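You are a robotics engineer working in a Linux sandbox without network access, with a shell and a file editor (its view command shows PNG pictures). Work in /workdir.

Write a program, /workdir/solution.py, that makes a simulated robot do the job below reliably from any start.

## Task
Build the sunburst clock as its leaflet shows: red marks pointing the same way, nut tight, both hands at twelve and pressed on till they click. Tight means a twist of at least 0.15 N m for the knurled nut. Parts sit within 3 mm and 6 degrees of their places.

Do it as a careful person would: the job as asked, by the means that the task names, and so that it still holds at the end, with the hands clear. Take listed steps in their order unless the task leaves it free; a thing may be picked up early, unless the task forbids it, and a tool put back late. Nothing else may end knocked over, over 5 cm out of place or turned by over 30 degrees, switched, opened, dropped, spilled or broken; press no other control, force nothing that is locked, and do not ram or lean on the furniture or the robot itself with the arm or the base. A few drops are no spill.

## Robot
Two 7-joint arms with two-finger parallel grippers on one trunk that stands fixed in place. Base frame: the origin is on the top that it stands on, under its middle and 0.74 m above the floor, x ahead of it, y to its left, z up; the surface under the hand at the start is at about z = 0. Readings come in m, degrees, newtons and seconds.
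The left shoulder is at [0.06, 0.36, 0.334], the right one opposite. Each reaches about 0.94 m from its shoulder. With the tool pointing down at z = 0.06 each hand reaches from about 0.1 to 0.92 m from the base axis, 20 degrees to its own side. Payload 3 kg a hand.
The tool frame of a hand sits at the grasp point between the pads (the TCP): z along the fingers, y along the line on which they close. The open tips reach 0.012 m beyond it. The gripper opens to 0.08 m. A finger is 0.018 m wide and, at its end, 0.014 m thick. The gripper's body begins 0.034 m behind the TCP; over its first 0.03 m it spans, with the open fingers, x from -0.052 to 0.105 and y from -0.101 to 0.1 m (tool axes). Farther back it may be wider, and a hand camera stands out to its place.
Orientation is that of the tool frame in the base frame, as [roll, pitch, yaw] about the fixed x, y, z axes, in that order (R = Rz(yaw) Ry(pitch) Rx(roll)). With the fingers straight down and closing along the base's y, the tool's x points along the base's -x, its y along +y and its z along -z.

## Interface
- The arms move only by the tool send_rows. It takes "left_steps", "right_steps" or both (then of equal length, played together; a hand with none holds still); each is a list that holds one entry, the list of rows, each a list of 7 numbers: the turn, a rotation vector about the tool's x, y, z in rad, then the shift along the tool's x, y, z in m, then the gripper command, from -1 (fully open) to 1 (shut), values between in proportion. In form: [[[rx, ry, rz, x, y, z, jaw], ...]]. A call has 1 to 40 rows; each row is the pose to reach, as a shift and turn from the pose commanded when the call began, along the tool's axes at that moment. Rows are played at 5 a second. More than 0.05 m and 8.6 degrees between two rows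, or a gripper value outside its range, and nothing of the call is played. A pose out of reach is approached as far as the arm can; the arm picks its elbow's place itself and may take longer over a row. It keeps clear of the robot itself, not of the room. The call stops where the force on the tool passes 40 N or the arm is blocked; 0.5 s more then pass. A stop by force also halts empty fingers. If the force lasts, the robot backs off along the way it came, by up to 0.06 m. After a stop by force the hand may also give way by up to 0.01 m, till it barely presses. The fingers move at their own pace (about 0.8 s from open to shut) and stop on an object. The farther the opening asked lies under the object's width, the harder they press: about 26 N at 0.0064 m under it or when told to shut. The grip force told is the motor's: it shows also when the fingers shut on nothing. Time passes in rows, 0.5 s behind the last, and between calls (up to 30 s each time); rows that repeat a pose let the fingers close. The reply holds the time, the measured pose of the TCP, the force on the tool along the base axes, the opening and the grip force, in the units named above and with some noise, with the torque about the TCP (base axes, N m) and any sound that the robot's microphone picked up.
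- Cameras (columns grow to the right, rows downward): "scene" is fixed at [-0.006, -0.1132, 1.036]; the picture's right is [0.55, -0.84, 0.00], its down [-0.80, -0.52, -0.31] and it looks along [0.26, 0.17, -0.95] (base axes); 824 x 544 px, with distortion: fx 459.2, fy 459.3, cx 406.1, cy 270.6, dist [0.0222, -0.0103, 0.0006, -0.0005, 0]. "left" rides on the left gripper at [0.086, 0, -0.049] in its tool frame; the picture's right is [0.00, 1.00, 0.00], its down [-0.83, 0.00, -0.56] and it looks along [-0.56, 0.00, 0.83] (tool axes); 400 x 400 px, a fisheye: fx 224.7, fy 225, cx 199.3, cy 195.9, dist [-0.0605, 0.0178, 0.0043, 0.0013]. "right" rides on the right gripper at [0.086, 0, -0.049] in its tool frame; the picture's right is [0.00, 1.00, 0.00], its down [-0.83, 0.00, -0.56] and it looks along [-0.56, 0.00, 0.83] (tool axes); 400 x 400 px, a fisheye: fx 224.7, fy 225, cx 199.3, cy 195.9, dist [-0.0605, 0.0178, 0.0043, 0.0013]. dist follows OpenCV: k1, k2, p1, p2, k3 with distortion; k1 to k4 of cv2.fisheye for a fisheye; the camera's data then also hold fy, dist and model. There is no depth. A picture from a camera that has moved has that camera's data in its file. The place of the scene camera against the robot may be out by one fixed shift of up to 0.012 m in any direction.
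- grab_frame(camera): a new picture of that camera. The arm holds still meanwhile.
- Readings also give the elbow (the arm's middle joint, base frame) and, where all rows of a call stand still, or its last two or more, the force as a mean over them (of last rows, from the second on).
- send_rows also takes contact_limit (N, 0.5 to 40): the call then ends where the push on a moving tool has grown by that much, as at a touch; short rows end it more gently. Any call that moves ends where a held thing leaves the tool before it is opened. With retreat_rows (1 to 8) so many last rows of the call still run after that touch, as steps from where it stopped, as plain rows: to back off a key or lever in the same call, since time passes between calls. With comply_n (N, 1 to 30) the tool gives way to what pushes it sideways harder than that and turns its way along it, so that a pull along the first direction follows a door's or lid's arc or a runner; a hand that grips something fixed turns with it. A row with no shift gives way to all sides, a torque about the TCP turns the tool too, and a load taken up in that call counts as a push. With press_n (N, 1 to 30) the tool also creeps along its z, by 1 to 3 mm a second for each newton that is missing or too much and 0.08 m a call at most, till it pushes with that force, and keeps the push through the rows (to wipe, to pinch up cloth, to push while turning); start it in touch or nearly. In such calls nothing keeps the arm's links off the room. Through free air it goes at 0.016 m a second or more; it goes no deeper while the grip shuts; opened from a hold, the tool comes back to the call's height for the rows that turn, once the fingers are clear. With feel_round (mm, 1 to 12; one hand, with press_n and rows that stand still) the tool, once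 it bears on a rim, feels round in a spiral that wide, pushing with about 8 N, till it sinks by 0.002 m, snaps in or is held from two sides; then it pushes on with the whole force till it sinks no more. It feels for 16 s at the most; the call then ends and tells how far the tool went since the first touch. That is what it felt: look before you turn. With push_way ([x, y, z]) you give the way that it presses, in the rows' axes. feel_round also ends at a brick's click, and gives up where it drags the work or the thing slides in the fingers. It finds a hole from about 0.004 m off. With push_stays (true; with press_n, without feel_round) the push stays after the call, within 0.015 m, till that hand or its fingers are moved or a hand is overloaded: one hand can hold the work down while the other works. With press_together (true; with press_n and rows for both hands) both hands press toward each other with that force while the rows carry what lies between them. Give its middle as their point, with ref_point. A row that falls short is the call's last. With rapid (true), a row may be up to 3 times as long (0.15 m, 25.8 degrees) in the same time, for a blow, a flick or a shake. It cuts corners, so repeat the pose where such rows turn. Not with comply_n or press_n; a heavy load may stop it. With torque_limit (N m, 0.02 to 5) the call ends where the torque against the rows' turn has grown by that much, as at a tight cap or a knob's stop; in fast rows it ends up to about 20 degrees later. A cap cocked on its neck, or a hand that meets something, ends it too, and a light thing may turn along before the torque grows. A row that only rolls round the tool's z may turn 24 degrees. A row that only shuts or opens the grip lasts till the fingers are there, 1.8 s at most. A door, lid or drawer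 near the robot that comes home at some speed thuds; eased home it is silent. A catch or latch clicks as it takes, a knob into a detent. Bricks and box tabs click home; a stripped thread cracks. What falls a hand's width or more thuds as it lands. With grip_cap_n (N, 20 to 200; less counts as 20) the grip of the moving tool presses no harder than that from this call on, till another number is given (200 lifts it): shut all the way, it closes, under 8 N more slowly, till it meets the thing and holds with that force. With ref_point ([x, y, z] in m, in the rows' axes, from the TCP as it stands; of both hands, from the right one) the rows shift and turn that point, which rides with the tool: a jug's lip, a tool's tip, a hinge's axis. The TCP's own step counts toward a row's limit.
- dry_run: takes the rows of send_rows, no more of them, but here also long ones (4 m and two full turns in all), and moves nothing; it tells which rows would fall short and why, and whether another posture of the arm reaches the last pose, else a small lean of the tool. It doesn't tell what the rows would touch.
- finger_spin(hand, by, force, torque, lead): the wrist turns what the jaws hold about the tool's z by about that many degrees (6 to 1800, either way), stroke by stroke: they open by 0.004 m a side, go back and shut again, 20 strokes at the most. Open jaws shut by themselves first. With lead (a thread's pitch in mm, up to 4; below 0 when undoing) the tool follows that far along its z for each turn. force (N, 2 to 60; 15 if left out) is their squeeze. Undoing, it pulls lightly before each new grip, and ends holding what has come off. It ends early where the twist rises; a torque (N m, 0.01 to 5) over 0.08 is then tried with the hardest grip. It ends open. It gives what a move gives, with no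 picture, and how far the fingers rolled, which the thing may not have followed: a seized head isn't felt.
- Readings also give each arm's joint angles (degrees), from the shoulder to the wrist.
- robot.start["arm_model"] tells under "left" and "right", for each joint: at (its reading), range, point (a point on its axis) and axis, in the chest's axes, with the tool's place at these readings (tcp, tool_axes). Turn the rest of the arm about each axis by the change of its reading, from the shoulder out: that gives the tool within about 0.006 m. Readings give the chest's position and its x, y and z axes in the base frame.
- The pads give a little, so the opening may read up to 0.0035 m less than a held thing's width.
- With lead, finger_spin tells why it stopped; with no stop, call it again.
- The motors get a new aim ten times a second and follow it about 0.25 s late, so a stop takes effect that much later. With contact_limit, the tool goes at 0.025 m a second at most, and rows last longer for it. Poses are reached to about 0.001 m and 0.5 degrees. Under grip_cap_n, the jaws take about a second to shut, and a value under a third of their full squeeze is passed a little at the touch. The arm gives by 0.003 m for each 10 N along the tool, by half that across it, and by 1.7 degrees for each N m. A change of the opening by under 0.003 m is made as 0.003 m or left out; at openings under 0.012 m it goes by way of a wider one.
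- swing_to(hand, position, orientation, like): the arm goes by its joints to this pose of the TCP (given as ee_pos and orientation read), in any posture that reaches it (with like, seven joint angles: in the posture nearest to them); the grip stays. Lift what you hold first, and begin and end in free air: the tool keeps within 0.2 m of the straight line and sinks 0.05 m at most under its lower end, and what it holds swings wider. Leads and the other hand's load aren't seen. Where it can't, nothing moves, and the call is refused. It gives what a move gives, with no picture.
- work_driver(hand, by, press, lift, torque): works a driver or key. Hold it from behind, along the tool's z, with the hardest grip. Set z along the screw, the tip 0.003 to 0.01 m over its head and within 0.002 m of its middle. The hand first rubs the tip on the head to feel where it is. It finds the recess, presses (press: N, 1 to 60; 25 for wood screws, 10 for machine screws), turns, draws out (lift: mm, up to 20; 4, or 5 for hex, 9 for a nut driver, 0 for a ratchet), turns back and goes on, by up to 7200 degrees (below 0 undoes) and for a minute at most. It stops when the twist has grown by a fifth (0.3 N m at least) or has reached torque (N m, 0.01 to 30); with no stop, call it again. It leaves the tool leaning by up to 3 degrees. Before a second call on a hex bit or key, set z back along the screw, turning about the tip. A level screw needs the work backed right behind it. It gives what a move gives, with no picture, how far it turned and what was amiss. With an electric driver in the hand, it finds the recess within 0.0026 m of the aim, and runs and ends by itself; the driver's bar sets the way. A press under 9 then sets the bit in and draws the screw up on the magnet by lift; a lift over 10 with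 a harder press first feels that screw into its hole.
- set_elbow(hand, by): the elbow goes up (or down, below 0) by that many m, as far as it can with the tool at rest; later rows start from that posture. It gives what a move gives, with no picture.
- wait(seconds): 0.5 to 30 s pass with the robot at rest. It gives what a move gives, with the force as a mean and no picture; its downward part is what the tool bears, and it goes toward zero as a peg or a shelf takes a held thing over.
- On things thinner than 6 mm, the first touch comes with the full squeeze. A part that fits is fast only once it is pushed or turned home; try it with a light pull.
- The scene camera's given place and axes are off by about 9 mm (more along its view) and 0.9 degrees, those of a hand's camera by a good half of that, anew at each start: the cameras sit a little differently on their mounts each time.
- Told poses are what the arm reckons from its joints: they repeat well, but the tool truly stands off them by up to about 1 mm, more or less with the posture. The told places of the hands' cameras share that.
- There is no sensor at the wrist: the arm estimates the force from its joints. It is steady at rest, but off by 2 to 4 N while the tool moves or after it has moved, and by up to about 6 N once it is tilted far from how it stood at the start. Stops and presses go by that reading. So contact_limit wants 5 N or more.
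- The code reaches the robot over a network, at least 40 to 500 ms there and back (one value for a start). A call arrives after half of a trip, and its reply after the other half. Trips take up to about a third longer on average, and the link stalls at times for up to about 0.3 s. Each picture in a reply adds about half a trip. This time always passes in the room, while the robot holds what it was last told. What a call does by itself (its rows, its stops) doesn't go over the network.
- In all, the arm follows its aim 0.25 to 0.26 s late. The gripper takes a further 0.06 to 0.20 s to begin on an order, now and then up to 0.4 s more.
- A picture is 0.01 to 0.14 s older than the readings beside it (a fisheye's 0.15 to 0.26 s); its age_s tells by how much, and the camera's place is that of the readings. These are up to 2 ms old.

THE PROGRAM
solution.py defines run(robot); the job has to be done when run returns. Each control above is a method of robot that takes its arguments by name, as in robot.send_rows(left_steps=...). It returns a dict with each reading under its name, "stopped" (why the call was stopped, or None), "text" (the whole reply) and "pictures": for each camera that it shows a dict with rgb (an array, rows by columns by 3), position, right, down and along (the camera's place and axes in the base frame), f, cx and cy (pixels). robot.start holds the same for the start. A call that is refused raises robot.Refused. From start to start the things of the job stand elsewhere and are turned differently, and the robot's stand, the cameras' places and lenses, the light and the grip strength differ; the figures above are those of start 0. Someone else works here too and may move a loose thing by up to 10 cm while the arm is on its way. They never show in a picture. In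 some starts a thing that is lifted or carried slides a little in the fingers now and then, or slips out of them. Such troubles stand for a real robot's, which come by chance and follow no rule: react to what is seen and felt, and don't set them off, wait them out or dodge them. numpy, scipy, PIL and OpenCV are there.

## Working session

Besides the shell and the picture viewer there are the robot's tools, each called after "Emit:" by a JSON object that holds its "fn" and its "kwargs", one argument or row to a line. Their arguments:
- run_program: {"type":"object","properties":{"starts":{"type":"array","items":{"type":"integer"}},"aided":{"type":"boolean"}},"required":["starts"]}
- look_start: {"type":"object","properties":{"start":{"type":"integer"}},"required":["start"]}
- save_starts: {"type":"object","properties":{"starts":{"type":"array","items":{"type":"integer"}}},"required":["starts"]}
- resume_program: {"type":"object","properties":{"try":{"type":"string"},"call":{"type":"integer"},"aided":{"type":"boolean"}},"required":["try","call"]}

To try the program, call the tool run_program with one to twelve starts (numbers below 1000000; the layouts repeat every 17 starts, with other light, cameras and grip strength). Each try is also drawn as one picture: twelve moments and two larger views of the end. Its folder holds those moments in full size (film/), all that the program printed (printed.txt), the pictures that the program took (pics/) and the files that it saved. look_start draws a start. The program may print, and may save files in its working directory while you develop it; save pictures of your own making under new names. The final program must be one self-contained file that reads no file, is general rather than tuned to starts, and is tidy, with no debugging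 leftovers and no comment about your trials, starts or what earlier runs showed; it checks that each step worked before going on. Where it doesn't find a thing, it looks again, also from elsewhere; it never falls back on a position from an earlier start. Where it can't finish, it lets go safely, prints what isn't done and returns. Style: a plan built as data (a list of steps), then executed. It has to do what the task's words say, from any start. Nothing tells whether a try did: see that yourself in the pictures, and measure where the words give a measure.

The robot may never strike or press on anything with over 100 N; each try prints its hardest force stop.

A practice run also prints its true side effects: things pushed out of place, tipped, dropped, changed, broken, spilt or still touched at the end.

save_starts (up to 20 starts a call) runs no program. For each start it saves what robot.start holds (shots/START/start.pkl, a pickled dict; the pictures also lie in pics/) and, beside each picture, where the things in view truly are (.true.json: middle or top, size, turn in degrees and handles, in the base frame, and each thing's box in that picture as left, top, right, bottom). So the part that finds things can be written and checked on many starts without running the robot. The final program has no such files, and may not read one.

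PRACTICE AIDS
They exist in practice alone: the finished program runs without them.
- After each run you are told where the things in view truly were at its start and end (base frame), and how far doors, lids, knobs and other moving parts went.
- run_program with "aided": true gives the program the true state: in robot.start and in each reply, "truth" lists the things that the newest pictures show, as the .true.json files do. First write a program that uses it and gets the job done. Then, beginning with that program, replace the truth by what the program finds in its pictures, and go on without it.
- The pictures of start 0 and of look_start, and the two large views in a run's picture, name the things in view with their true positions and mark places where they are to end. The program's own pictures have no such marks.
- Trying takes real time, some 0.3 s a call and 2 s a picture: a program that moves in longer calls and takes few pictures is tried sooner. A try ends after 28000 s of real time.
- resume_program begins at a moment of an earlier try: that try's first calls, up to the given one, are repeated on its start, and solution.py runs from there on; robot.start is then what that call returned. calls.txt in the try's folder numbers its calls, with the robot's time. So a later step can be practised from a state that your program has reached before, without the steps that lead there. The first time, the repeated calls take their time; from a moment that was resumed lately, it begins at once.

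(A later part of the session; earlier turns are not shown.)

```bash
cd /workdir; cat src/a_geom.py src/b_shapes.py; cat dev/spy.py dev/build.sh
```

```text
"""Builds the sunburst clock: rays, dial, nut and hands, in the order of its leaflet.

Every part is found by matching its known outline against the pictures of the hand
cameras, which are first calibrated on the clock back. Lengths are in m, angles in degrees.
"""
from collections import namedtuple
from contextlib import contextmanager
from itertools import chain, combinations_with_replacement, islice, product

import cv2
import numpy as np
from numpy.linalg import inv, norm
from scipy.spatial.transform import Rotation

MM = 0.001
SIDES = ("right", "left")


class Setback(Exception):
    """A step did not work out as planned; it may be tried again."""


# ---------------------------------------------------------------- poses

def pose(position=(0, 0, 0), axes=np.eye(3)):
    result = np.eye(4)
    result[:3, :3], result[:3, 3] = axes, position
    return result


def turn(axis, degrees):
    return pose(axes=Rotation.from_euler(axis, degrees, degrees=True).as_matrix())


def shift(x=0.0, y=0.0, z=0.0):
    return pose((x, y, z))


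def twist(vector):
    """The pose of a shift (first three numbers) and a rotation vector (last three, rad)."""
    return pose(vector[:3], Rotation.from_rotvec(vector[3:]).as_matrix())


def untwist(frame):
    return np.r_[frame[:3, 3], Rotation.from_matrix(frame[:3, :3]).as_rotvec()]


def carry(frame, points):
    return np.asarray(points) @ frame[:3, :3].T + frame[:3, 3]


def heading(frame):
    return np.degrees(np.arctan2(frame[1, 0], frame[0, 0]))


def lean(frame):
    return np.degrees(np.arccos(np.clip(frame[2, 2], -1, 1)))


def angle_of(frame):
    return np.degrees(norm(untwist(frame)[3:]))


def wrap(degrees):
    return (degrees + 180) % 360 - 180


def level(frame, z):
    """The same place and heading, lying flat at height z."""
    return shift(frame[0, 3], frame[1, 3], z) @ turn("z", heading(frame))


def downward(yaw=0.0, tilt=0.0):
    """Fingers down with the camera looking toward yaw; a positive tilt raises the camera."""
    return turn("z", yaw) @ turn("y", 180 + tilt)


# ---------------------------------------------------------------- the parts' shapes

# Weights on log(red, green, blue) that are higher inside an outline than outside it.
TONES = {"gold": (0.5, 0.45, -0.8), "red": (1.0, -1.0, 0.0), "teal": (-0.9, 0.7, 0.2),
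         "brown": (1.6, -3.25, 1.6), "grey": (-1.0, -0.2, 0.9), "dark": (-0.4, -0.3, -0.1),
         "black": (-0.55, -0.2, 0.35), "paper": (-0.9, 0.0, 1.4)}
ALWAYS, NEAR, FAR = 0, 1, -1
CELL = 0.5 * MM

# Short pieces of outline, three points each, with the inside on their left.
Edges = namedtuple("Edges", "points tangents bulge facing tone")


def circle(radius, x=0.0, y=0.0):
    angles = np.linspace(0, 2 * np.pi, 181)
    return np.c_[x + radius * np.cos(angles), y + radius * np.sin(angles)]


def mirrored(*half):
    """A closed outline from its left half, given from the front to the rear."""
    left = np.array(half, float)
    return np.vstack([left, left[::-1] * [1, -1], left[:1]])


def spun(outline, degrees):
    return np.asarray(outline, float) @ turn("z", degrees)[:2, :2].T


class Shape:
    """A part's outlines and heights, drawn in mm. Its x axis is the way that it points."""

    def __init__(self, name, pitch, reach, symmetry=1):
        self.name, self.pitch, self.symmetry = name, pitch, symmetry
        self.reach = reach * MM
        self.edges = None
        self.tops = np.zeros((int(2 * self.reach / CELL) + 1,) * 2, np.float32)
        self.corners = np.zeros((0, 3))

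    def line(self, path, z, tone, facing=ALWAYS, bulge=0.0):
        path = np.c_[np.asarray(path, float), np.broadcast_to(z, len(path))]
        lengths = np.r_[0, norm(np.diff(path, axis=0), axis=1).cumsum()]
        count = max(round(lengths[-1] / self.pitch), 10 if np.allclose(path[0], path[-1]) else 2)
        marks = (np.arange(3 * count) + 0.5) / (3 * count) * lengths[-1]

        def along(where):
            return np.stack([np.interp(where, lengths, axis) for axis in path.T], 1).reshape(count, 3, 3)

        tangents = along(marks + lengths[-1] / count / 6) - along(marks - lengths[-1] / count / 6)
        tangents /= norm(tangents, axis=2, keepdims=True)
        keep = (tangents[:, 0] * tangents[:, 2]).sum(1) > 0.85
        new = Edges(along(marks)[keep] * MM, tangents[keep],
                    *(np.full(keep.sum(), value) for value in (bulge * MM, facing, tone)))
        self.edges = new if self.edges is None else Edges(*map(np.concatenate, zip(self.edges, new)))

    def fill(self, outline, top):
        cells = (np.asarray(outline) * MM + self.reach) / CELL
        cv2.fillPoly(self.tops, [np.round(cells * 16).astype(np.int32)], top * MM, shift=4)
        self.corners = np.vstack([self.corners, np.c_[outline, np.zeros(len(outline))][::1 + len(outline) // 12] * MM])

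    def prism(self, outline, bottom, top, tone):
        self.line(outline, top, tone, FAR)
        self.line(outline, bottom, tone, NEAR)
        self.fill(outline, top)

    def top_at(self, points):
        cells = np.round((points[..., :2] + self.reach) / CELL).astype(int).clip(0, len(self.tops) - 1)
        return self.tops[cells[..., 1], cells[..., 0]]

    def hides(self, points, eye):
        """Which of these points, given in the part's frame, lie behind it when seen from the eye."""
        sight = (eye - points) / np.maximum(eye[2] - points[:, 2:], 1e-3)
        low = np.maximum(-points[:, 2:], 0) + 0.6 * MM
        rises = low + np.linspace(0, 1, 24) ** 1.5 * np.maximum(self.tops.max() - points[:, 2:] - low, 0)
        probes = points[:, None] + sight[:, None] * rises[..., None]
        return (probes[..., 2] < self.top_at(probes)).any(1)


def back_shape():
    shape = Shape("clock back", 5, 146)
    shape.line(circle(58.2), 18, "grey", FAR)
    for outline in (circle(100.4), circle(90.8)[::-1]):
        shape.line(outline, 18, "gold", FAR)
        shape.line(outline, 14.5, "gold", NEAR)
    for way in (1, -1):
        shape.line([(140, 1.8 * way), (100, 31.3 * way)][::way], 17.5, "red")
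    shape.fill(mirrored((142, 0), (100, 31)), 18)
    for angle in range(30, 360, 60):
        shape.line(spun(circle(0.01, 132.8), angle), 13.5, "gold", bulge=6.8)
        shape.fill(spun(circle(6.8, 132.8), angle), 10)
        for span, way in product(((62, 87), (103, 122)), (1, -1)):
            shape.line(spun([(x, 0) for x in span[::way]], angle), 13.5, "gold", bulge=1.75)
    for radius, top in ((58, 18), (7, 28), (4, 38), (2.5, 48), (1.5, 56)):
        shape.fill(circle(radius), top)
    return shape


def ray_shape(name, tip, tone):
    """Its origin is at its widest place."""
    shape = Shape(name, 4, 76)
    shape.prism(mirrored((tip, 4.5), (0, 13.4), (-60, 7.5)), 0, 8, tone)
    for x in (-48, 7):
        shape.line(circle(2.6, x), 8, "dark")
    return shape


def dial_shape():
    shape = Shape("dial", 4, 60)
    shape.line(circle(55), 10.6, "gold", FAR, bulge=2)
    shape.line(circle(57), 0, "gold", NEAR)
    shape.line(circle(53)[::-1], 3, "gold", NEAR)
    shape.line(mirrored((49.5, 0), (34, 8.3)), 3, "red")
    for angle, way in product(range(30, 360, 30), (1, -1)):
        shape.line(spun([(40, -way), (49, -way)][::way], angle), 3, "dark")
    shape.fill(circle(57), 13)
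    shape.fill(circle(53), 3)
    return shape


def nut_shape():
    shape = Shape("nut", 3, 16, symmetry=360)
    shape.prism(circle(12.85), 0, 7.8, "gold")
    shape.line(circle(4.1), 8.4, "dark")
    return shape


def hand_shape(name, tip, waist, root, hole):
    shape = Shape(name, 2, 53)
    blade = mirrored((tip, 0), waist, (6, root))
    for side in (blade[:3], blade[3:6]):
        shape.line(side, 0.5, "black")
    shape.fill(blade, 1)
    shape.prism(circle(5.9)[12:-12], 0, 8.8, "black")
    shape.line(circle(hole), 9, "dark")
    return shape


def leaflet_shape():
    """Its origin is the middle of its foot, and it leans along x."""
    shape = Shape("leaflet", 12, 215)
    shape.line([(0, 210), (0, -210)], 0, "paper")
    run = 1 / np.tan(np.radians(LEAFLET_SLOPE))
    for way in (1, -1):
        heights = np.array([4.0, 100])[::way]
        shape.line([(z * run, -210 * way) for z in heights], heights, "paper")
    return shape


LEAFLET_WIDTH, LEAFLET_HEIGHT, LEAFLET_SLOPE = 0.42, 0.265, 62.0
BACK, DIAL, NUT, LEAFLET = back_shape(), dial_shape(), nut_shape(), leaflet_shape()
BROWN_RAY = ray_shape("long brown ray", 72, "brown")
TEAL_RAY = ray_shape("short teal ray", 44, "teal")
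HOUR_HAND = hand_shape("hour hand", 34.8, (21, 5.0), 2.4, 2.5)
MINUTE_HAND = hand_shape("minute hand", 50.5, (31, 3.45), 2.2, 1.55)


class Thing:
    """A part and where it is."""

    def __init__(self, shape, where, quality=1.0):
        self.shape, self.pose, self.quality = shape, where, quality


"""dev instrumentation: logs fits and replies to log.txt, keeps pictures with truth, stores state per step"""
import sys,time,pickle,traceback; sys.path[:0]=['/workdir','/workdir/dev']
import clock as C, numpy as np
np.set_printoptions(precision=2,suppress=True,linewidth=200)
SC=np.array([1e3]*3+[57.3]*3)
SH={x.name:x for x in(C.BACK,C.DIAL,C.NUT,C.BROWN_RAY,C.TEAL_RAY,C.HOUR_HAND,C.MINUTE_HAND,C.LEAFLET)}
LOG=None
def log(*a):
    global LOG
    LOG=LOG or open('log.txt','w'); print(*a,file=LOG,flush=True)
class Spy:
    def __init__(s,robot):
        s._r=robot; s.start=robot.start; s.Refused=robot.Refused; s.n=0; s.truth=robot.start.get('truth'); s.fits=[]; s.views={}; s.t=0
    def __getattr__(s,name):
        f=getattr(s._r,name)
        def call(**kw):
            s.n+=1
            try: r=f(**kw)
            except s.Refused as e: log(f' #{s.n} {name} REFUSED {e}'); raise
            if name=='grab_frame': s.truth=r.get('truth')
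            else:
                side=kw.get('hand') or ('left' if 'left_steps' in kw else 'right'); s.t=r['t']
                opt={k:v for k,v in kw.items() if k not in('hand','left_steps','right_steps','position','orientation','like','push_way')}
                extra=[l[:110] for l in r['text'].split('\n') if not l.startswith(('left','right','chest','t:','stops so far'))]
                who=sys._getframe(1)
                while who.f_code.co_name in('rows','glide','move','rise','press','set_jaw','swing','hop'): last=who.f_code.co_name; who=who.f_back
                if opt or extra or r['stopped']: log(f" #{s.n} {who.f_code.co_name} {side[0]} {opt} z={r[side+'_ee_pos'][2]*1e3:.1f} F={r[side+'_force']} T={r[side+'_ft_torque'][2]} gap={r[side+'_finger_gap']}/{r[side+'_grip_force']} {extra or ''}")
            return r
        return call
def wrapm(cls,name,after):
    f=getattr(cls,name)
    def g(self,*a,**k):
        r=f(self,*a,**k); after(self,r,*a); return r
    setattr(cls,name,g)
def install(robot):
    spy=Spy(robot); fit0=C.fit; V0=C.View.__init__
    def init(self,picture,*a,**k):
        V0(self,picture,*a,**k); self.pic=picture; self.n=spy.n; self.truth=spy.truth
    C.View.__init__=init
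    def fit(shape,views,guess,spread,reach=4.,covers=lambda v,w:(),carrier=None):
        t=fit0(shape,views,guess,spread,reach,covers,carrier or (lambda v:np.eye(4)))
        who=sys._getframe(1)
        while who.f_code.co_name in('fit_back','<genexpr>'): who=who.f_back
        if views[0].mount.calibrated and (who.f_code.co_name!='seek' or t.quality>.45):
            log(f"   fit#{views[-1].n} {who.f_code.co_name} {shape.name} q={t.quality:.2f} n={sum(len(m.found) for m in t.matches)} d={C.untwist(C.inv(guess)@t.pose)*SC} at={t.pose[:3,3]*1e3}")
            spy.fits.append(dict(who=who.f_code.co_name,shape=shape.name,held=carrier is not None,guess=guess,pose=t.pose,q=t.quality,spread=spread,reach=reach,views=[v.n for v in views],covers=[[(c.shape.name,c.pose) for c in covers(v,t.pose)] for v in views]))
        for v in views: spy.views[v.n]=dict(pic=v.pic,gap=v.gap,error=v.mount.error,truth=v.truth)
        return t
    C.fit=fit
    wrapm(C.Picker,'choose',lambda j,r,*a: log('choice',r and (r.arm.side,f'cost {r.cost:.1f} drawback {r.grip.drawback:.1f} yaw {C.heading(r.grip.tool):.0f} tilt {180-C.lean(r.grip.tool):.0f} x {r.grip.tool[0,3]*1e3:.0f} open {r.grip.opening*1e3:.0f} parked {r.parked[0]}',r.posture.round(),r.thing.pose[:3,3]*1e3)))
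    wrapm(C.Job,'wring',lambda j,r,*a: log('   wring',round(r,3)))
    wrapm(C.Job,'choose_ball',lambda j,r,*a: log('ball',r.arm.side,round(r.cost,1),round(180-C.lean(r.grip.tool)),r.posture.round()))
    wrapm(C.Job,'offset',lambda j,r,*a: log('   offset',C.untwist(r)*SC))
    wrapm(C.Job,'nut_height',lambda j,r,*a: log('   nut height',round(r*1e3,2),[(t['yaw'],t['foot_top_z'][0]) for t in spy.truth or [] if t['name'] in('knurled nut','clock back')]))
    spy.save=lambda: pickle.dump(dict(fits=spy.fits,views=spy.views),open('fits.pkl','wb'))
    return spy
def restore(job,path):
    s=pickle.load(open(path,'rb'))
    job.set_back(s['back']); job.loose=[C.Thing(SH[n],p) for n,p in s['loose']]; job.mounted=[C.Thing(SH[n],p) for n,p in s['mounted']]
    job.room.leaflet=s['leaflet']; job.room.clutter=s['clutter']; job.kit_places=s.get('kit',[t.pose[:2,3] for t in job.loose]); job.ray_places=s.get('rays',[])
    for k,a in job.arms.items(): a.mount.error,a.offsets,a.jaw=s['err'][k]; a.mount.calibrated=True; a.read(a.reply)
def store(job,spy,path='state.pkl'):
    pickle.dump(dict(back=job.back,loose=[(t.shape.name,t.pose) for t in job.loose],mounted=[(t.shape.name,t.pose) for t in job.mounted],leaflet=job.room.leaflet,clutter=job.room.clutter,kit=job.kit_places,rays=job.ray_places,err={s:(a.mount.error,a.offsets,a.jaw) for s,a in job.arms.items()},n=spy.n),open(path,'wb'))
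def run(robot,state=None,first=0,last=99,prepare=None):
    spy=install(robot); job=C.Job(spy); t0=time.time()
    try:
        if state: restore(job,state)
        if prepare: prepare(job)
        for k,step in list(enumerate(C.PLAN))[first:last+1]:
            log(f'== {k} {step.name} call {spy.n} t={spy.t} real={time.time()-t0:.0f}')
            if not job.carry_out(step): print('GAVE UP at',step.name); job.carry_out(C.STAND_CLEAR); break
            store(job,spy,f'state{k}.pkl')
        else: print('done',round(time.time()-t0),'s')
    except Exception: traceback.print_exc(file=sys.stdout)
    log(f'== end call {spy.n} t={spy.t} real={time.time()-t0:.0f}'); spy.save()
#!/bin/bash
cat /workdir/src/[a-z]_*.py > /workdir/clock.py
```

```bash
cd /workdir; cat src/c_view.py src/d_kin.py
```

```text
# ---------------------------------------------------------------- pictures

CAMERA = pose((0.086, 0, -0.049), np.array([[0, -0.8267, -0.5626], [1, 0, 0], [0, -0.5626, 0.8267]]))
PICTURE_RADIUS = 226


class Mount:
    """How a hand camera truly sits, against the place that is told for it."""

    def __init__(self):
        self.error = np.eye(4)
        self.calibrated = False


def camera_at(place, yaw, tilt):
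    """The tool pose that puts the camera at this place."""
    return shift(*place) @ downward(yaw, tilt) @ shift(*-CAMERA[:3, 3])


def camera_on(target, distance, yaw, tilt):
    """The tool pose that has the target in the middle of the picture."""
    return camera_at(target - distance * (downward(yaw, tilt) @ CAMERA)[:3, 2], yaw, tilt)


def unit(vectors):
    return vectors / np.maximum(norm(vectors, axis=-1, keepdims=True), 1e-12)


def log_colour(colours):
    return np.log(np.maximum(colours, 0) + 10)


def gripper_boxes(gap):
    """Lowest and highest corners, in the tool's frame, of the boxes that cover the gripper."""
    boxes = [[(-0.05, -0.11, -0.2), (0.031, 0.11, -0.033)]]
    for way, (wide, thick, low, high) in product((1, -1), ((0.01, 0.016, -0.02, 0.0125), (0.012, 0.03, -0.04, -0.01))):
        boxes.append(np.sort([(-wide, way * (gap / 2 + 0.001), low), (wide, way * (gap / 2 + thick), high)], 0))
    return np.array(boxes)


class View:
    """One picture of a hand camera."""

    def __init__(self, picture, mount, gap, held=None):
        self.mount, self.gap, self.held = mount, gap, held
        axes = np.stack([picture["right"], picture["down"], picture["along"]], 1)
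        self.told = pose(picture["position"], Rotation.from_matrix(axes).as_matrix())
        self.tool = self.told @ inv(CAMERA)
        self.image = cv2.GaussianBlur(np.asarray(picture["rgb"], np.float32), (0, 0), 0.6)
        self.centre = np.array([picture["cx"], picture["cy"]])
        self.focal = np.array([picture["f"], picture["fy"]])
        self.lens = [*picture["dist"][3::-1], 1.0]

    @property
    def camera(self):
        return self.told @ self.mount.error

    def pixels(self, points, camera=None):
        local = carry(inv(self.camera if camera is None else camera), points)
        angle = np.arctan2(norm(local[..., :2], axis=-1), local[..., 2])
        return self.centre + self.focal * unit(local[..., :2]) * (angle * np.polyval(self.lens, angle ** 2))[..., None]

    def colours(self, pixels):
        """The colours at a two-dimensional array of pixels."""
        return cv2.remap(self.image, pixels.astype(np.float32), None, cv2.INTER_CUBIC)

    def shows(self, points):
        """Which points lie within the picture and not behind the gripper."""
        pixels = self.pixels(points)
        seen = ((pixels > 4) & (pixels < np.array(self.image.shape[1::-1]) - 5)).all(-1)
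        seen &= norm(pixels - self.centre, axis=-1) < PICTURE_RADIUS
        eye = carry(inv(self.tool), self.camera[:3, 3])
        sight = carry(inv(self.tool), points) - eye + 1e-9
        doubt = 0.0 if self.mount.calibrated else 0.006
        for low, high in gripper_boxes(self.gap):
            a, b = (low - doubt - eye) / sight, (high + doubt - eye) / sight
            seen &= np.minimum(a, b).max(-1).clip(0) > np.maximum(a, b).min(-1).clip(None, 1)
        return seen


# ---------------------------------------------------------------- fitting an outline

PROFILE_STEP = 0.25
WEAKEST_EDGE = 0.07

# Pieces of the outline, their points in the part's frame, where each was seen, and its normal there.
Matches = namedtuple("Matches", "pieces points pixels normals found")


def match_edges(view, shape, where, reach, covers):
    """Looks for each visible piece of the outline within reach pixels of where it should be."""
    edges, eye = shape.edges, carry(inv(where), view.camera[:3, 3])
    outward = unit(np.cross(edges.tangents, eye - edges.points))
    points = edges.points + outward * edges.bulge[:, None, None]
    wall = np.cross(edges.tangents[:, 1], (0, 0, 1))
    keep = edges.facing * (wall * (eye - points[:, 1])).sum(1) >= 0
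    keep &= ~shape.hides(points[:, 1] + wall * 0.8 * MM, eye)
    for side in (-1, 1):
        probes = carry(where, points[:, 1 + side] + outward[:, 1] * (side + 0.5) * 0.6 * MM)
        keep &= view.shows(probes)
        for cover in covers:
            keep &= ~cover.shape.hides(carry(inv(cover.pose), probes), carry(inv(cover.pose), view.camera[:3, 3]))
    points, count = points[keep], keep.sum()
    if not count:
        return Matches(np.zeros(0, int), np.zeros((0, 3)), np.zeros((0, 2)), np.zeros((0, 2)), np.zeros(0, bool))

    pixels = view.pixels(carry(where, points))
    along = unit(view.pixels(carry(where, points + 1e-5 * edges.tangents[keep])) - pixels)
    normals = np.stack([-along[..., 1], along[..., 0]], -1)
    offsets = np.arange(-reach - 2.5, reach + 2.6, PROFILE_STEP)
    profiles = view.colours((pixels[:, :, None] + normals[:, :, None] * offsets[:, None]).reshape(3 * count, -1, 2))
    profiles = profiles.reshape(count, 3, -1, 3).mean(1)

    rows, logs = np.arange(count), log_colour(profiles)
    tones = np.array([TONES[tone] for tone in edges.tone[keep]])
    steps = np.einsum("nkc,nc->nk", logs[:, 5:-15] - logs[:, 15:-5], tones)
    best = (steps * np.exp(-0.4 * (offsets[10:-10] / reach) ** 2)).argmax(1)
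    near = profiles[rows[:, None], best[:, None] + np.arange(21)]
    slopes = np.einsum("nkc,nc->nk", near[:, :-6] - near[:, 6:], near[:, 5] - near[:, 15])
    peak = slopes[:, 1:-1].argmax(1) + 1
    a, b, c = (slopes[rows, peak + k] for k in (-1, 0, 1))
    offset = offsets[best + peak + 3] + PROFILE_STEP * np.clip((a - c) / np.minimum(a - 2 * b + c, -1e-6) / 2, -1, 1)
    found = (steps[rows, best] > WEAKEST_EDGE) & (b >= a) & (b >= c)
    return Matches(np.flatnonzero(keep), points[:, 1], pixels[:, 1] + normals[:, 1] * offset[:, None], normals[:, 1], found)


def misfit(view, matches, where, camera=None):
    """How many pixels each edge that was found lies off the outline."""
    off = view.pixels(carry(where, matches.points), camera) - matches.pixels
    return (off * matches.normals).sum(1)[matches.found]


def settle(residuals, spread, start, scale):
    """Robust least squares for numbers that are expected within spread of zero."""
    x = np.array(start, float)
    for _ in range(4):
        off = residuals(x)
        rates = np.stack([residuals(x + 1e-6 * step) - off for step in np.eye(len(x))], 1) / 1e-6
        weighted = rates.T / (scale ** 2 + off ** 2) / 2
        x -= np.linalg.solve(weighted @ rates + np.diag(spread ** -2.0), weighted @ off + x / spread ** 2)
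    return x


def leeway(across, up, tilt, spin):
    """How far a pose may be off: across and up in mm, tilt and spin in degrees."""
    return np.r_[np.array([across, across, up]) * MM, np.radians([tilt, tilt, spin])]


def fit(shape, views, guess, spread, reach=4.0, covers=lambda view, where: (), carrier=lambda view: np.eye(4)):
    """The part near a guessed pose; its quality is the share of its visible outline that was found."""
    x = np.zeros(6)
    for span in [r for r in (12.0, 8.0, 6.0, 4.0, 3.0, 2.0, 1.5, 1.5) if r <= reach]:
        places = [carrier(view) @ guess for view in views]
        matches = [match_edges(view, shape, place @ twist(x), span, covers(view, place @ twist(x)))
                   for view, place in zip(views, places)]

        def residuals(change):
            moved = twist(change)
            return np.concatenate([misfit(v, m, p @ moved) for v, m, p in zip(views, matches, places)])

        x = settle(residuals, spread, x, span / 4)
    visible = sum(len(m.found) for m in matches)
    quality = (abs(residuals(x)) < 0.8).sum() / max(visible, len(shape.edges.bulge) / 6)
    thing = Thing(shape, guess @ twist(x), quality)
    thing.matches = matches
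    return thing


def calibrate(views, backs):
    """The mount's error and the back's pose that explain all views, and how many pixels the worst is off."""
    mount = views[0].mount
    first, x = level(backs[0].pose, 0.0), np.zeros(12)
    matches = [back.matches[0] for back in backs]

    def misfits(change):
        where = first @ twist(change[6:])
        return [misfit(view, m, where, view.told @ mount.error @ twist(change[:6])) for view, m in zip(views, matches)]

    for scale in (8.0, 2.0, 0.5, 0.4):
        x = settle(lambda change: np.concatenate(misfits(change)),
                   np.r_[leeway(8, 8, 1, 1), leeway(20, 1, 0.3, 3)], x, scale)
    return mount.error @ twist(x[:6]), first @ twist(x[6:]), max(np.median(abs(off)) for off in misfits(x))


# ---------------------------------------------------------------- searching the table

DIRECTIONS = 16
ROSE = np.array([(np.cos(a), np.sin(a)) for a in np.arange(DIRECTIONS) * 2 * np.pi / DIRECTIONS], np.float32)


def edge_evidence(view, grid, z, tone, facing):
    """For each direction and each place at height z: how much it looks like such an edge, and if it is seen."""
    points = np.dstack([grid, np.full(grid.shape[:2], z)])
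    pixels = view.pixels(points)
    shade = cv2.GaussianBlur(log_colour(view.colours(pixels)) @ np.float32(TONES[tone]), (0, 0), 0.8)
    slope = -np.dstack(np.gradient(shade))
    stretch = 1 / np.maximum(norm(np.gradient(pixels, axis=0), axis=2), 0.3).clip(None, 1)
    size = norm(slope, axis=2) + 1e-6
    strength = np.clip(size * stretch / 0.04 - 0.4, 0, 1)
    agreement = np.clip((slope @ ROSE.T) / size[..., None] * 5 - 3.8, 0, 1) * strength[..., None]
    agreement = cv2.blur(cv2.dilate(agreement.astype(np.float32), np.ones((3, 3))), (3, 3))
    seen = view.shows(points)[..., None] & (facing * ((view.camera[:2, 3] - grid) @ ROSE.T) >= 0)
    return np.moveaxis([(agreement - 0.35) * seen, seen], -1, 1).astype(np.float32)


def search(shape, views, centre, extent, z, cell, count, headings=None, vacant=lambda places: True):
    """The likeliest poses of a part that lies flat at height z, within extent of the centre."""
    edges = shape.edges
    pick = np.linspace(0, len(edges.bulge) - 1, min(len(edges.bulge), 160)).astype(int)
    outward = unit(np.cross(edges.tangents[pick, 1], (0, 0, 1)))
    points = edges.points[pick, 1] + outward * edges.bulge[pick, None]
    layers = list(zip(np.round(points[:, 2] / (2 * cell)) * 2 * cell + z, edges.tone[pick], edges.facing[pick]))
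    radius = norm(points[:, :2], axis=1).max()
    border, size = int(radius / cell) + 2, (np.broadcast_to(extent, 2) / cell).astype(int)
    grid = np.dstack(np.meshgrid(*(c + np.arange(-n - border, n + border + 1) * cell
                                   for c, n in zip(centre, size)), indexing="ij"))
    evidence = {}
    for layer in set(layers):
        votes, voters = sum(edge_evidence(view, grid, *layer) for view in views)
        evidence[layer] = votes / np.maximum(voters, 1) ** 0.75
    best, best_heading = np.full(2 * size + 1, -np.inf), np.zeros(2 * size + 1)
    for angle in np.arange(*(headings or (0, 360 / shape.symmetry)), np.degrees(2 * cell / radius)):
        cells = np.round(spun(points[:, :2], angle) / cell).astype(int) + border
        ways = (spun(outward[:, :2], angle) @ ROSE.T).argmax(1)
        score = np.zeros(best.shape, np.float32)
        for layer, (i, j), way in zip(layers, cells, ways):
            score += evidence[layer][way, i:i + best.shape[0], j:j + best.shape[1]]
        best_heading[score > best] = angle
        best = np.maximum(best, score)
    grid = grid[border:-border, border:-border]
    peaks = np.argwhere((best > 0) & (best == cv2.dilate(best, np.ones((9, 9)))) & vacant(grid))
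    peaks = peaks[np.argsort(-best[tuple(peaks.T)])][:count]
    return [shift(*grid[i, j], z) @ turn("z", best_heading[i, j]) for i, j in peaks]


# ---------------------------------------------------------------- the arms' build

# Modified DH rows (a, d, alpha) of the right arm; the left arm is its mirror image.
LINKS = [(0, 0.333, 0), (0, 0, -90), (0, 0.316, 90), (0.0825, 0, 90),
         (-0.0825, 0.384, -90), (0, 0, 90), (0.088, 0, 90)]
LINK_STARTS = [shift(a) @ turn("x", alpha) @ shift(z=d) for a, d, alpha in LINKS]
JOINT_SIGN = np.array([1, 1, 1, -1, 1, -1, 1])
JOINT_ZERO = np.array([0, 0, 0, 0, 0, 180, 45])
JOINT_RANGE = np.array([[-164, 164], [-99, 99], [-164, 164], [6, 174],
                        [-164, 164], [-33, 179], [-209, 119]])
FLANGE = shift(z=0.2072) @ turn("z", 135)
MIRROR = {"right": np.eye(4), "left": np.diag([1.0, -1, 1, 1])}
ROOT = {side: MIRROR[side] @ shift(0.06, -0.36, 0.001) for side in SIDES}
TIP = 0.012
TOOL = 8

# Balls that cover an arm: link (8 is the tool), centre in that link's frame, radius.
ARM = np.array([
    *[(0, .006, .007, z, .0603) for z in (.068, .1, .127)], (0, -.072, 0, .05, .065),
    (1, 0, 0, -.17, .056), (1, 0, 0, -.12, .056), (1, 0, -.04, -.06, .056),
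    (1, 0, -.03, 0, .058), (1, 0, -.075, 0, .056),
    (2, 0, 0, .03, .058), (2, 0, 0, .075, .056), (2, 0, -.06, .04, .056),
    (2, 0, -.12, 0, .056), (2, 0, -.17, 0, .056),
    (3, 0, 0, -.1, .057), (3, .04, .03, -.04, .055), (3, .08, .06, 0, .054),
    (4, 0, 0, .06, .054), (4, -.04, .03, .03, .054), (4, -.08, .095, 0, .057),
    (5, 0, 0, -.22, .057), (5, 0, .045, -.18, .045), (5, 0, .075, -.13, .035),
    (5, 0, .085, -.07, .035), (5, 0, .08, 0, .05), (5, 0, .03, 0, .05),
    (6, 0, 0, .009, .05), (6, .045, 0, 0, .047), (6, .088, .04, 0, .045), (6, .088, 0, 0, .045),
    (7, 0, 0, .07, .045), (7, .04, .04, .085, .03)])
GRIPPER_BODY = np.array([*[(TOOL, 0, y, z, .029) for y in (-.074, -.037, 0, .037, .074) for z in (-.063, -.085)],
                         (TOOL, -.028, 0, -.07, .024), (TOOL, .085, 0, -.07, .02)])
NO_LOAD = np.zeros((0, 5))


def guarded(gap):
    """The balls of an arm and its gripper that the robot's own guard keeps apart."""
    ends = [(TOOL, 0, way * y, z, radius) for way in (1, -1)
            for y, z, radius in ((.0835, -.045, .0203), (.0817, -.079, .0208), (gap / 2 + .007, .005, .0126))]
    return np.vstack([ARM, ends, (TOOL, -.0126, 0, -.0593, .043), (TOOL, .0835, 0, -.07, .0254)])


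BALL_LINK = guarded(0.0)[:, 0].astype(int)
# How much room that guard wants round each ball.
GUARD = np.where(BALL_LINK == 0, 0.031, 0.023)
SELF_PAIRS = np.array([(a, b) for a, b in product(range(len(BALL_LINK)), repeat=2)
                       if (BALL_LINK[a] <= 2 and BALL_LINK[b] >= 5)
                       or (BALL_LINK[a] == 5 and BALL_LINK[b] == TOOL)]).T
# The trunk between the arms: its pole, its bracket and its foot.
TRUNK = np.array([*[(0.013 - 0.235 * z, 0, z, 0.022) for z in np.arange(0.14, 1.0, 0.025)],
                  *[(x, 0, 0.12, 0.032) for x in (-0.09, -0.05, -0.01, 0.035)],
                  (-0.01, 0, 0.025, 0.058), (-0.01, 0, 0.065, 0.058)])


def link(joint, degrees):
    angle = np.radians(JOINT_SIGN[joint] * np.asarray(degrees, float) + JOINT_ZERO[joint])
    spin = np.zeros(angle.shape + (4, 4))
    spin[..., 0, 0] = spin[..., 1, 1] = np.cos(angle)
    spin[..., 1, 0], spin[..., 0, 1] = np.sin(angle), -np.sin(angle)
    spin[..., 2, 2] = spin[..., 3, 3] = 1
    return LINK_STARTS[joint] @ spin


def link_frames(side, postures):
    """The frames of the base, the seven links and the tool, for each posture."""
    postures = np.asarray(postures, float)
    frames = [np.broadcast_to(ROOT[side], postures.shape[:-1] + (4, 4))]
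    for joint in range(7):
        frames.append(frames[-1] @ link(joint, postures[..., joint]))
    frames.append(frames[-1] @ FLANGE @ MIRROR[side])
    return np.stack(frames, -3)


def tool_of(side, postures):
    return link_frames(side, postures)[..., TOOL, :, :]


def ball_centres(frames, balls):
    owners = frames[..., balls[:, 0].astype(int), :3, :]
    return np.einsum("...ij,...j->...i", owners[..., :3], balls[:, 1:4]) + owners[..., 3]


def range_left(postures):
    return np.minimum(postures - JOINT_RANGE[:, 0], JOINT_RANGE[:, 1] - postures)


def postures_for(side, tool):
    """The postures that put the tool at this pose, sampled along the last joint."""
    q7 = np.arange(*JOINT_RANGE[6], 2.0)
    wrist = inv(ROOT[side]) @ tool @ MIRROR[side] @ inv(FLANGE) @ inv(link(6, q7))
    reach = np.array([0, 0, LINKS[0][1]]) - wrist[:, :3, 3]
    upper, offset, fore = LINKS[2][1], LINKS[3][0], LINKS[4][1]
    a, b = np.hypot(upper, offset), np.hypot(fore, offset)
    bend = (a * a + b * b - (reach ** 2).sum(1)) / (2 * a * b)
    q4 = 180 - np.degrees(np.arccos(np.clip(bend, -1, 1))
                          - np.arctan2(offset, upper) - np.arctan2(offset, fore))
    in_forearm = inv(link(3, q4) @ link(4, 0 * q7))[:, :3] @ [0, 0, -upper, 1]
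    in_wrist = np.einsum("nij,ni->nj", wrist[:, :3, :3], reach)
    cone = in_forearm[:, 2] / np.hypot(in_wrist[:, 0], in_wrist[:, 1])
    found = []
    for wrist_way, shoulder_way in product((1, -1), repeat=2):
        q6 = np.arctan2(in_wrist[:, 0], in_wrist[:, 1]) + wrist_way * np.arccos(np.clip(cone, -1, 1))
        q6 = 90 + wrap(90 - np.degrees(q6))
        turned = np.einsum("nij,nj->ni", link(5, q6)[:, :3, :3], in_wrist)
        q5 = wrap(np.degrees(np.arctan2(in_forearm[:, 1], in_forearm[:, 0])
                             - np.arctan2(turned[:, 1], turned[:, 0])))
        axes = shoulder_way * (wrist @ inv(link(3, q4) @ link(4, q5) @ link(5, q6)))
        q1 = np.degrees(np.arctan2(axes[:, 1, 2], axes[:, 0, 2]))
        q2 = shoulder_way * np.degrees(np.arccos(np.clip(shoulder_way * axes[:, 2, 2], -1, 1)))
        q3 = np.degrees(np.arctan2(axes[:, 2, 1], -axes[:, 2, 0]))
        found.append(np.stack([q1, q2, q3, q4, q5, q6, q7], 1)[(abs(bend) < 1) & (abs(cone) < 1)])
    found = np.vstack(found)
    return found[range_left(found).min(1) > 0] if len(found) else found


def follow(side, postures, tool):
    """The postures after moving the tool to a pose nearby with the least joint motion."""
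    handed = JOINT_SIGN * MIRROR[side][1, 1]
    for _ in range(3):
        frames = link_frames(side, postures)
        now = frames[:, TOOL]
        axes = frames[:, 1:8, :3, 2] * handed[:, None]
        levers = now[:, None, :3, 3] - frames[:, 1:8, :3, 3]
        rates = np.concatenate([np.cross(axes, levers), axes], 2)
        error = np.c_[tool[:3, 3] - now[:, :3, 3],
                      Rotation.from_matrix(tool[:3, :3] @ now[:, :3, :3].transpose(0, 2, 1)).as_rotvec()]
        weights = np.linalg.solve(rates.transpose(0, 2, 1) @ rates + 1e-6 * np.eye(6), error[..., None])
        postures = postures + np.degrees(rates @ weights)[..., 0]
    return postures


def distances(points, balls):
    """From each point to the nearest of these balls (x, y, z, radius)."""
    squares = (points ** 2).sum(-1)[..., None] - 2 * points @ balls[:, :3].T + (balls[:, :3] ** 2).sum(1)
    return (np.sqrt(np.maximum(squares, 0)) - balls[:, 3]).min(-1)


def followed(side, posture, goal):
    """The posture after a straight move of the tool."""
    for stop in between(tool_of(side, posture), goal, 0.04):
        posture = follow(side, posture[None], stop)[0]
    return posture


def between(start, goal, step, swivel=8.0):
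    """Poses on the straight way from start (left out) to goal."""
    spin = untwist(inv(start) @ goal)[3:]
    way = goal[:3, 3] - start[:3, 3]
    count = int(np.ceil(max(norm(way) / step, np.degrees(norm(spin)) / swivel, 1)))
    return [pose(start[:3, 3] + way * k / count,
                 start[:3, :3] @ Rotation.from_rotvec(spin * k / count).as_matrix())
            for k in range(1, count + 1)]


# ---------------------------------------------------------------- keeping clear

MARGIN = 0.006
TRAVEL_HEIGHT = 0.062
WALL_BEHIND_LEAFLET = 0.21
CLUTTER_HEIGHT = 0.085
HOVER = 0.06
BASES = np.vstack([np.c_[carry(ROOT[side], ARM[:, 1:4]), ARM[:, 4] + GUARD[0]][ARM[:, 0] == 0] for side in SIDES])


def hand_fits(tool, gap, margin=MARGIN):
    """Whether the gripper alone has room beside the arms' bases and the trunk."""
    hand = guarded(gap)[BALL_LINK == TOOL]
    return (distances(carry(tool, hand[:, 1:4]), np.vstack([BASES, TRUNK])) - hand[:, 4]).min() > margin


def lifted(frame, by=HOVER):
    return shift(z=by) @ frame


def raised(tool, gap, by=HOVER):
    """The tool so much higher: straight above, or back along its fingers where a base is in the way."""
    if all(hand_fits(lifted(tool, z), gap, 2 * MARGIN) for z in (HOVER / 2, HOVER)):
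        return lifted(tool, by)
    return tool @ shift(z=by / tool[2, 2])


class Room:
    """What the arms have to keep clear of: each other, the trunk, the leaflet, the table's load."""

    def __init__(self):
        self.postures = {}
        self.leaflet = None
        self.clock = None
        self.clutter = None

    @contextmanager
    def supposing(self, side, posture):
        """For planning: takes one arm to stand in this posture."""
        actual, self.postures[side] = self.postures[side], posture
        yield
        self.postures[side] = actual

    def clearance(self, side, postures, gap, load=NO_LOAD, floor=0.0):
        """The smallest free space in each posture; the load's balls have to stay above the floor."""
        frames = link_frames(side, postures)
        return np.minimum(self.from_robot(side, frames, gap, load), self.from_things(frames, load, floor))

    def from_robot(self, side, frames, gap, load):
        balls, other = np.vstack([guarded(gap), load]), SIDES[1 - SIDES.index(side)]
        centres, radii = ball_centres(frames, balls), balls[:, 4]
        a, b = SELF_PAIRS
        own = norm(centres[:, a] - centres[:, b], axis=2) - radii[a] - radii[b] - GUARD[a]
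        other_balls = guarded(0.04)
        other_arm = np.c_[ball_centres(link_frames(other, self.postures[other]), other_balls), other_balls[:, 4] + GUARD]
        moving = balls[:, 0] >= 2
        rest = distances(centres[:, moving], np.vstack([TRUNK, other_arm])) - radii[moving]
        return np.minimum(own.min(1), rest.min(1))

    def from_things(self, frames, load, floor):
        balls = np.vstack([ARM[ARM[:, 0] >= 2], GRIPPER_BODY, load])
        centres, is_load = ball_centres(frames, balls), np.arange(len(balls)) >= len(balls) - len(load)
        z = centres[..., 2]
        gaps = [z - np.where(is_load, floor - MARGIN, np.where(balls[:, 0] <= 4, 0.2, max(floor - MARGIN, 0.004)))]
        if self.leaflet is None:
            gaps.append(np.maximum(z - LEAFLET_HEIGHT, 0.38 - centres[..., 0]))
        else:
            x, y, _ = np.moveaxis(carry(inv(self.leaflet), centres), -1, 0)
            slope = np.radians(LEAFLET_SLOPE)
            ahead = np.maximum(z * np.cos(slope) - x * np.sin(slope), z - LEAFLET_HEIGHT)
            gaps.append(np.maximum(ahead, abs(y) - LEAFLET_WIDTH / 2) - 0.006)
            gaps.append(WALL_BEHIND_LEAFLET - x)
        if self.clutter is not None:
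            gaps.append(np.maximum(z - CLUTTER_HEIGHT, -carry(inv(self.clutter), centres)[..., 0]))
        if self.clock is not None:
            off_axis = norm(centres[..., :2] - self.clock[:2, 3], axis=2)
            for radius, height in ((0.155, 0.023), (0.06, 0.036), (0.004, 0.053)):
                gaps.append(np.where(is_load, 1.0, np.maximum(off_axis - radius, z - height)))
        return (np.min(gaps, 0) - balls[:, 4]).min(1)

    def best_posture(self, side, tools, near, gap, load=NO_LOAD):
        """Cost and posture at the last of these poses, from which rows lead back through the others."""
        if not all(hand_fits(tool, gap) for tool in tools):
            return np.inf, None
        postures = postures_for(side, tools[0])
        cost = np.zeros(len(postures))
        for tool in [tools[0], *(stop for a, b in zip(tools, tools[1:]) for stop in between(a, b, 0.035, 15.0))]:
            if not len(postures):
                break
            before, postures = postures, follow(side, postures, tool)
            frames, jump = link_frames(side, postures), abs(postures - before).max(1)
            space = self.clearance(side, postures, gap, load)
            keep = (space > MARGIN) & (range_left(postures).min(1) > 2) & (jump < 40)
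            keep &= norm(frames[:, TOOL, :3, 3] - tool[:3, 3], axis=1) < 0.5 * MM
            postures, space, jump, elbow = postures[keep], space[keep], jump[keep], frames[keep, 4, 2, 3]
            strain = (2 * np.exp(-range_left(postures) / 7).sum(1) + 3 * np.exp(-space / 0.015)
                      + 30 * np.maximum(0.62 - elbow, 0) ** 2 + (postures[:, 4] / 120) ** 2
                      + (np.maximum(jump - 16, 0) / 8) ** 2)
            cost = np.maximum(cost[keep], strain)
        if not len(postures):
            return np.inf, None
        cost = cost + ((postures[:, [0, 2]] - [20, 10]) ** 2).sum(1) / 110 ** 2 + norm(postures - near, axis=1) / 500
        return cost.min(), postures[cost.argmin()]

    def passable(self, side, route, gap, load):
        """Whether the joints can go straight from posture to posture, at a safe height."""
        steps = np.vstack([np.linspace(a, b, 2 + int(abs(b - a).max() / 3)) for a, b in zip(route, route[1:])])
        spaces = self.clearance(side, steps, gap, load, TRAVEL_HEIGHT)
        from_start, from_goal = (abs(steps - steps[end]).max(1) for end in (0, -1))
        needed = np.minimum(np.minimum(spaces[0] + from_start * 4e-4, spaces[-1] + from_goal * 4e-4) - 0.002, 0.018)
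        return bool((spaces > needed).all() and tool_of(side, steps)[:, 2, 2].max() < -0.45)

    def route(self, side, goal, gap, load, chance, roundabout=False):
        """Postures that lead to the goal, or None."""
        start = self.postures[side]

        def moved(posture, x, z):
            there = followed(side, posture, shift(x, 0, z) @ tool_of(side, posture))
            return np.clip(there, *(JOINT_RANGE + [3, -3]).T)

        def detours():
            middle = (start + goal) / 2
            if not roundabout:
                yield []
                for way in ((0, 0.04), (0, 0.1), (0, 0.18), (-0.12, 0.1), (-0.25, 0.1)):
                    yield [moved(middle, *way)]
                    yield [moved(start, *way), moved(goal, *way)]
            for spread in np.linspace(8, 45, 400):
                aside = chance.normal(0, spread, 7) * [1, 0.4, 1, 0.6, 0.6, 0.6, 1.5]
                ends = np.clip([start + aside, middle + aside, goal + aside], *(JOINT_RANGE + [8, -8]).T)
                yield [ends[1]]
                yield [ends[0], ends[2]]

        for stops in detours():
            if self.passable(side, [start, *stops, goal], gap, load):
                return [*stops, goal]
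        return None
```

```bash
cd /workdir; cat dev/probe9.py; for s in 17 18 21 22; do echo "--- $s"; cat runs/042_start$s/printed.txt | cut -c1-200 | head -60; done
```

```text
import sys,pickle; sys.path[:0]=['/workdir','/workdir/dev']
import spy, clock as C, numpy as np
from spy import log,SC
MM=1e-3
def run(robot):
    s=spy.install(robot); job=C.Job(s)
    x=robot.start['right_ee_pos']; key=sorted((t['centre'][0] for t in robot.start['truth'] if t['name']=='clock back'))[0]
    spy.restore(job,{0.25:'/workdir/runs/036_start17/state0.pkl',0.351:'/workdir/runs/036_start18/state0.pkl',0.301:'/workdir/runs/036_start21/state0.pkl',0.304:'/workdir/runs/036_start22/state0.pkl'}[key])
    for a in job.arms.values(): a.jaw=0.08; a.rise(0.05)
    def truth(): return [(t['name'][:10],t['centre'],t['yaw'],t['tilt']) for t in s.truth if t['name'] in('clock back','short hour hand','long minute hand')]
    try:
      for step in C.PLAN[10:12]:
        place=step.place; arm=job.pick(step.shape,place); job.carry_over(arm,place); entry=C.SHAFT_TOP-place[2,3]
        log('EXP',step.name,arm.side,'tilt',180-C.lean(arm.tool),'held',arm.held.pose[:3,3]*1e3)
        good=[]
        for dx,dy in [(d,0) for d in(0,-.7,-1.4,-2.1,-2.8,.7,1.4)]+[(None,d) for d in(-1.4,-.7,.7,1.4)]:
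            if dx is None: dx=np.mean(good) if good else -1
            arm.move(job.goal(arm,place,entry+0.004),0.005,contact_limit=8); job.see_both(arm)
            aim=place@C.shift(dx*MM,dy*MM)
            arm.move(job.goal(arm,aim,entry+0.002))
            arm.glide(job.goal(arm,aim,-MM),MM,contact_limit=6)
            o1=C.untwist(C.inv(job.back@place)@arm.tool@arm.held.pose)*SC
            arm.press(8,[np.eye(4)]*12); F=job.back[:3,:3].T@arm.force
            o2=C.untwist(C.inv(job.back@place)@arm.tool@arm.held.pose)*SC
            arm.ease()
            log('EXP',(round(dx,1),dy),'touch',o1[:3],'pressed',o2[:3],'F',F,'back',job.back[:3,3]*1e3,'held',arm.held.pose[:3,3]*1e3,round(C.lean(C.inv(job.back)@arm.tool@arm.held.pose),1))
            if o2[2]<3 and dy==0: good.append(dx)
            arm.rise(entry+0.004-job.offset(arm,place)[2,3],0.003)
        clicks=arm.clicks
        job.lower(arm,place,2.5*MM); job.press_home(arm,[19],clicks); clicked=arm.clicks>clicks
        job.let_go(arm); job.mounted.append(C.Thing(step.shape,place))
        if not clicked: arm=job.push_with_tips(place)
        job.check_placed(arm); log('EXP placed',truth())
        # turn it by 15 degrees and back
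        for angle in (15,-15):
            part=job.mounted.pop(); thing=C.Thing(step.shape,job.back@part.pose)
            ch=job.choose([thing],C.grips(step.shape,(0,))); arm=ch.arm
            job.other(arm).park(ch.parked); arm.set_jaw(ch.grip.opening); arm.swing(ch.posture); job.check_back(arm); thing.pose=job.back@part.pose
            arm.move(C.lifted(thing.pose@ch.grip.tool,0.016),0.005,contact_limit=8)
            job.close_on(arm,thing,ch.grip)
            for k in range(1,4): 
                arm.glide(thing.pose@C.turn('z',angle*k/3)@ch.grip.tool); arm.look(); log('EXP turned',angle*k/3,arm.reply[arm.side+'_ft_torque'],truth())
            job.let_go(arm); part.pose=part.pose@C.turn('z',angle); job.mounted.append(part); arm.look(); log('EXP released',truth())
    except Exception:
        import traceback; traceback.print_exc(file=sys.stdout)
    s.save()
--- 17
Traceback (most recent call last):
  File "/workdir/clock.py", line 833, in rows
    reply = self.robot.send_rows(**{self.side + "_steps": [rows]}, **options)
  File "/workdir/dev/spy.py", line 18, in call
    try: r=f(**kw)
           ~^^^^^^
Refused: 34 is not a number from 1 to 30

During handling of the above exception, another exception occurred:

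Traceback (most recent call last):
  File "/workdir/dev/probe9.py", line 32, in run
    if not clicked: arm=job.push_with_tips(place)
                        ~~~~~~~~~~~~~~~~~~^^^^^^^
  File "/workdir/clock.py", line 1728, in push_with_tips
    height = self.press_home(arm, TIP_PRESSES, clicks)
  File "/workdir/clock.py", line 1710, in press_home
    arm.press(force, [np.eye(4)] * 6)
    ~~~~~~~~~^^^^^^^^^^^^^^^^^^^^^^^^
  File "/workdir/clock.py", line 867, in press
    return self.rows(steps, press_n=force, push_way=(-self.tool[2, :3]).tolist(), **options)
           ~~~~~~~~~^^^^^^^^^^^^^^^^^^^^^^^^^^^^^^^^^^^^^^^^^^^^^^^^^^^^^^^^^^^^^^^^^^^^^^^^
  File "/workdir/clock.py", line 835, in rows
    raise Setback(f"the {self.side} arm refused a move ({refusal})")
clock.Setback: the left arm refused a move (34 is not a number from 1 to 30)
--- 18
Traceback (most recent call last):
  File "/workdir/dev/probe9.py", line 33, in run
    job.check_placed(arm); log('EXP placed',truth())
    ~~~~~~~~~~~~~~~~^^^^^
  File "/workdir/clock.py", line 1571, in check_placed
    raise Setback(f"the {part.shape.name} is not at its place")
clock.Setback: the hour hand is not at its place
--- 21
--- 22cat: runs/042_start21/printed.txt: No such file or directory
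cat: runs/042_start22/printed.txt: No such file or directory
```

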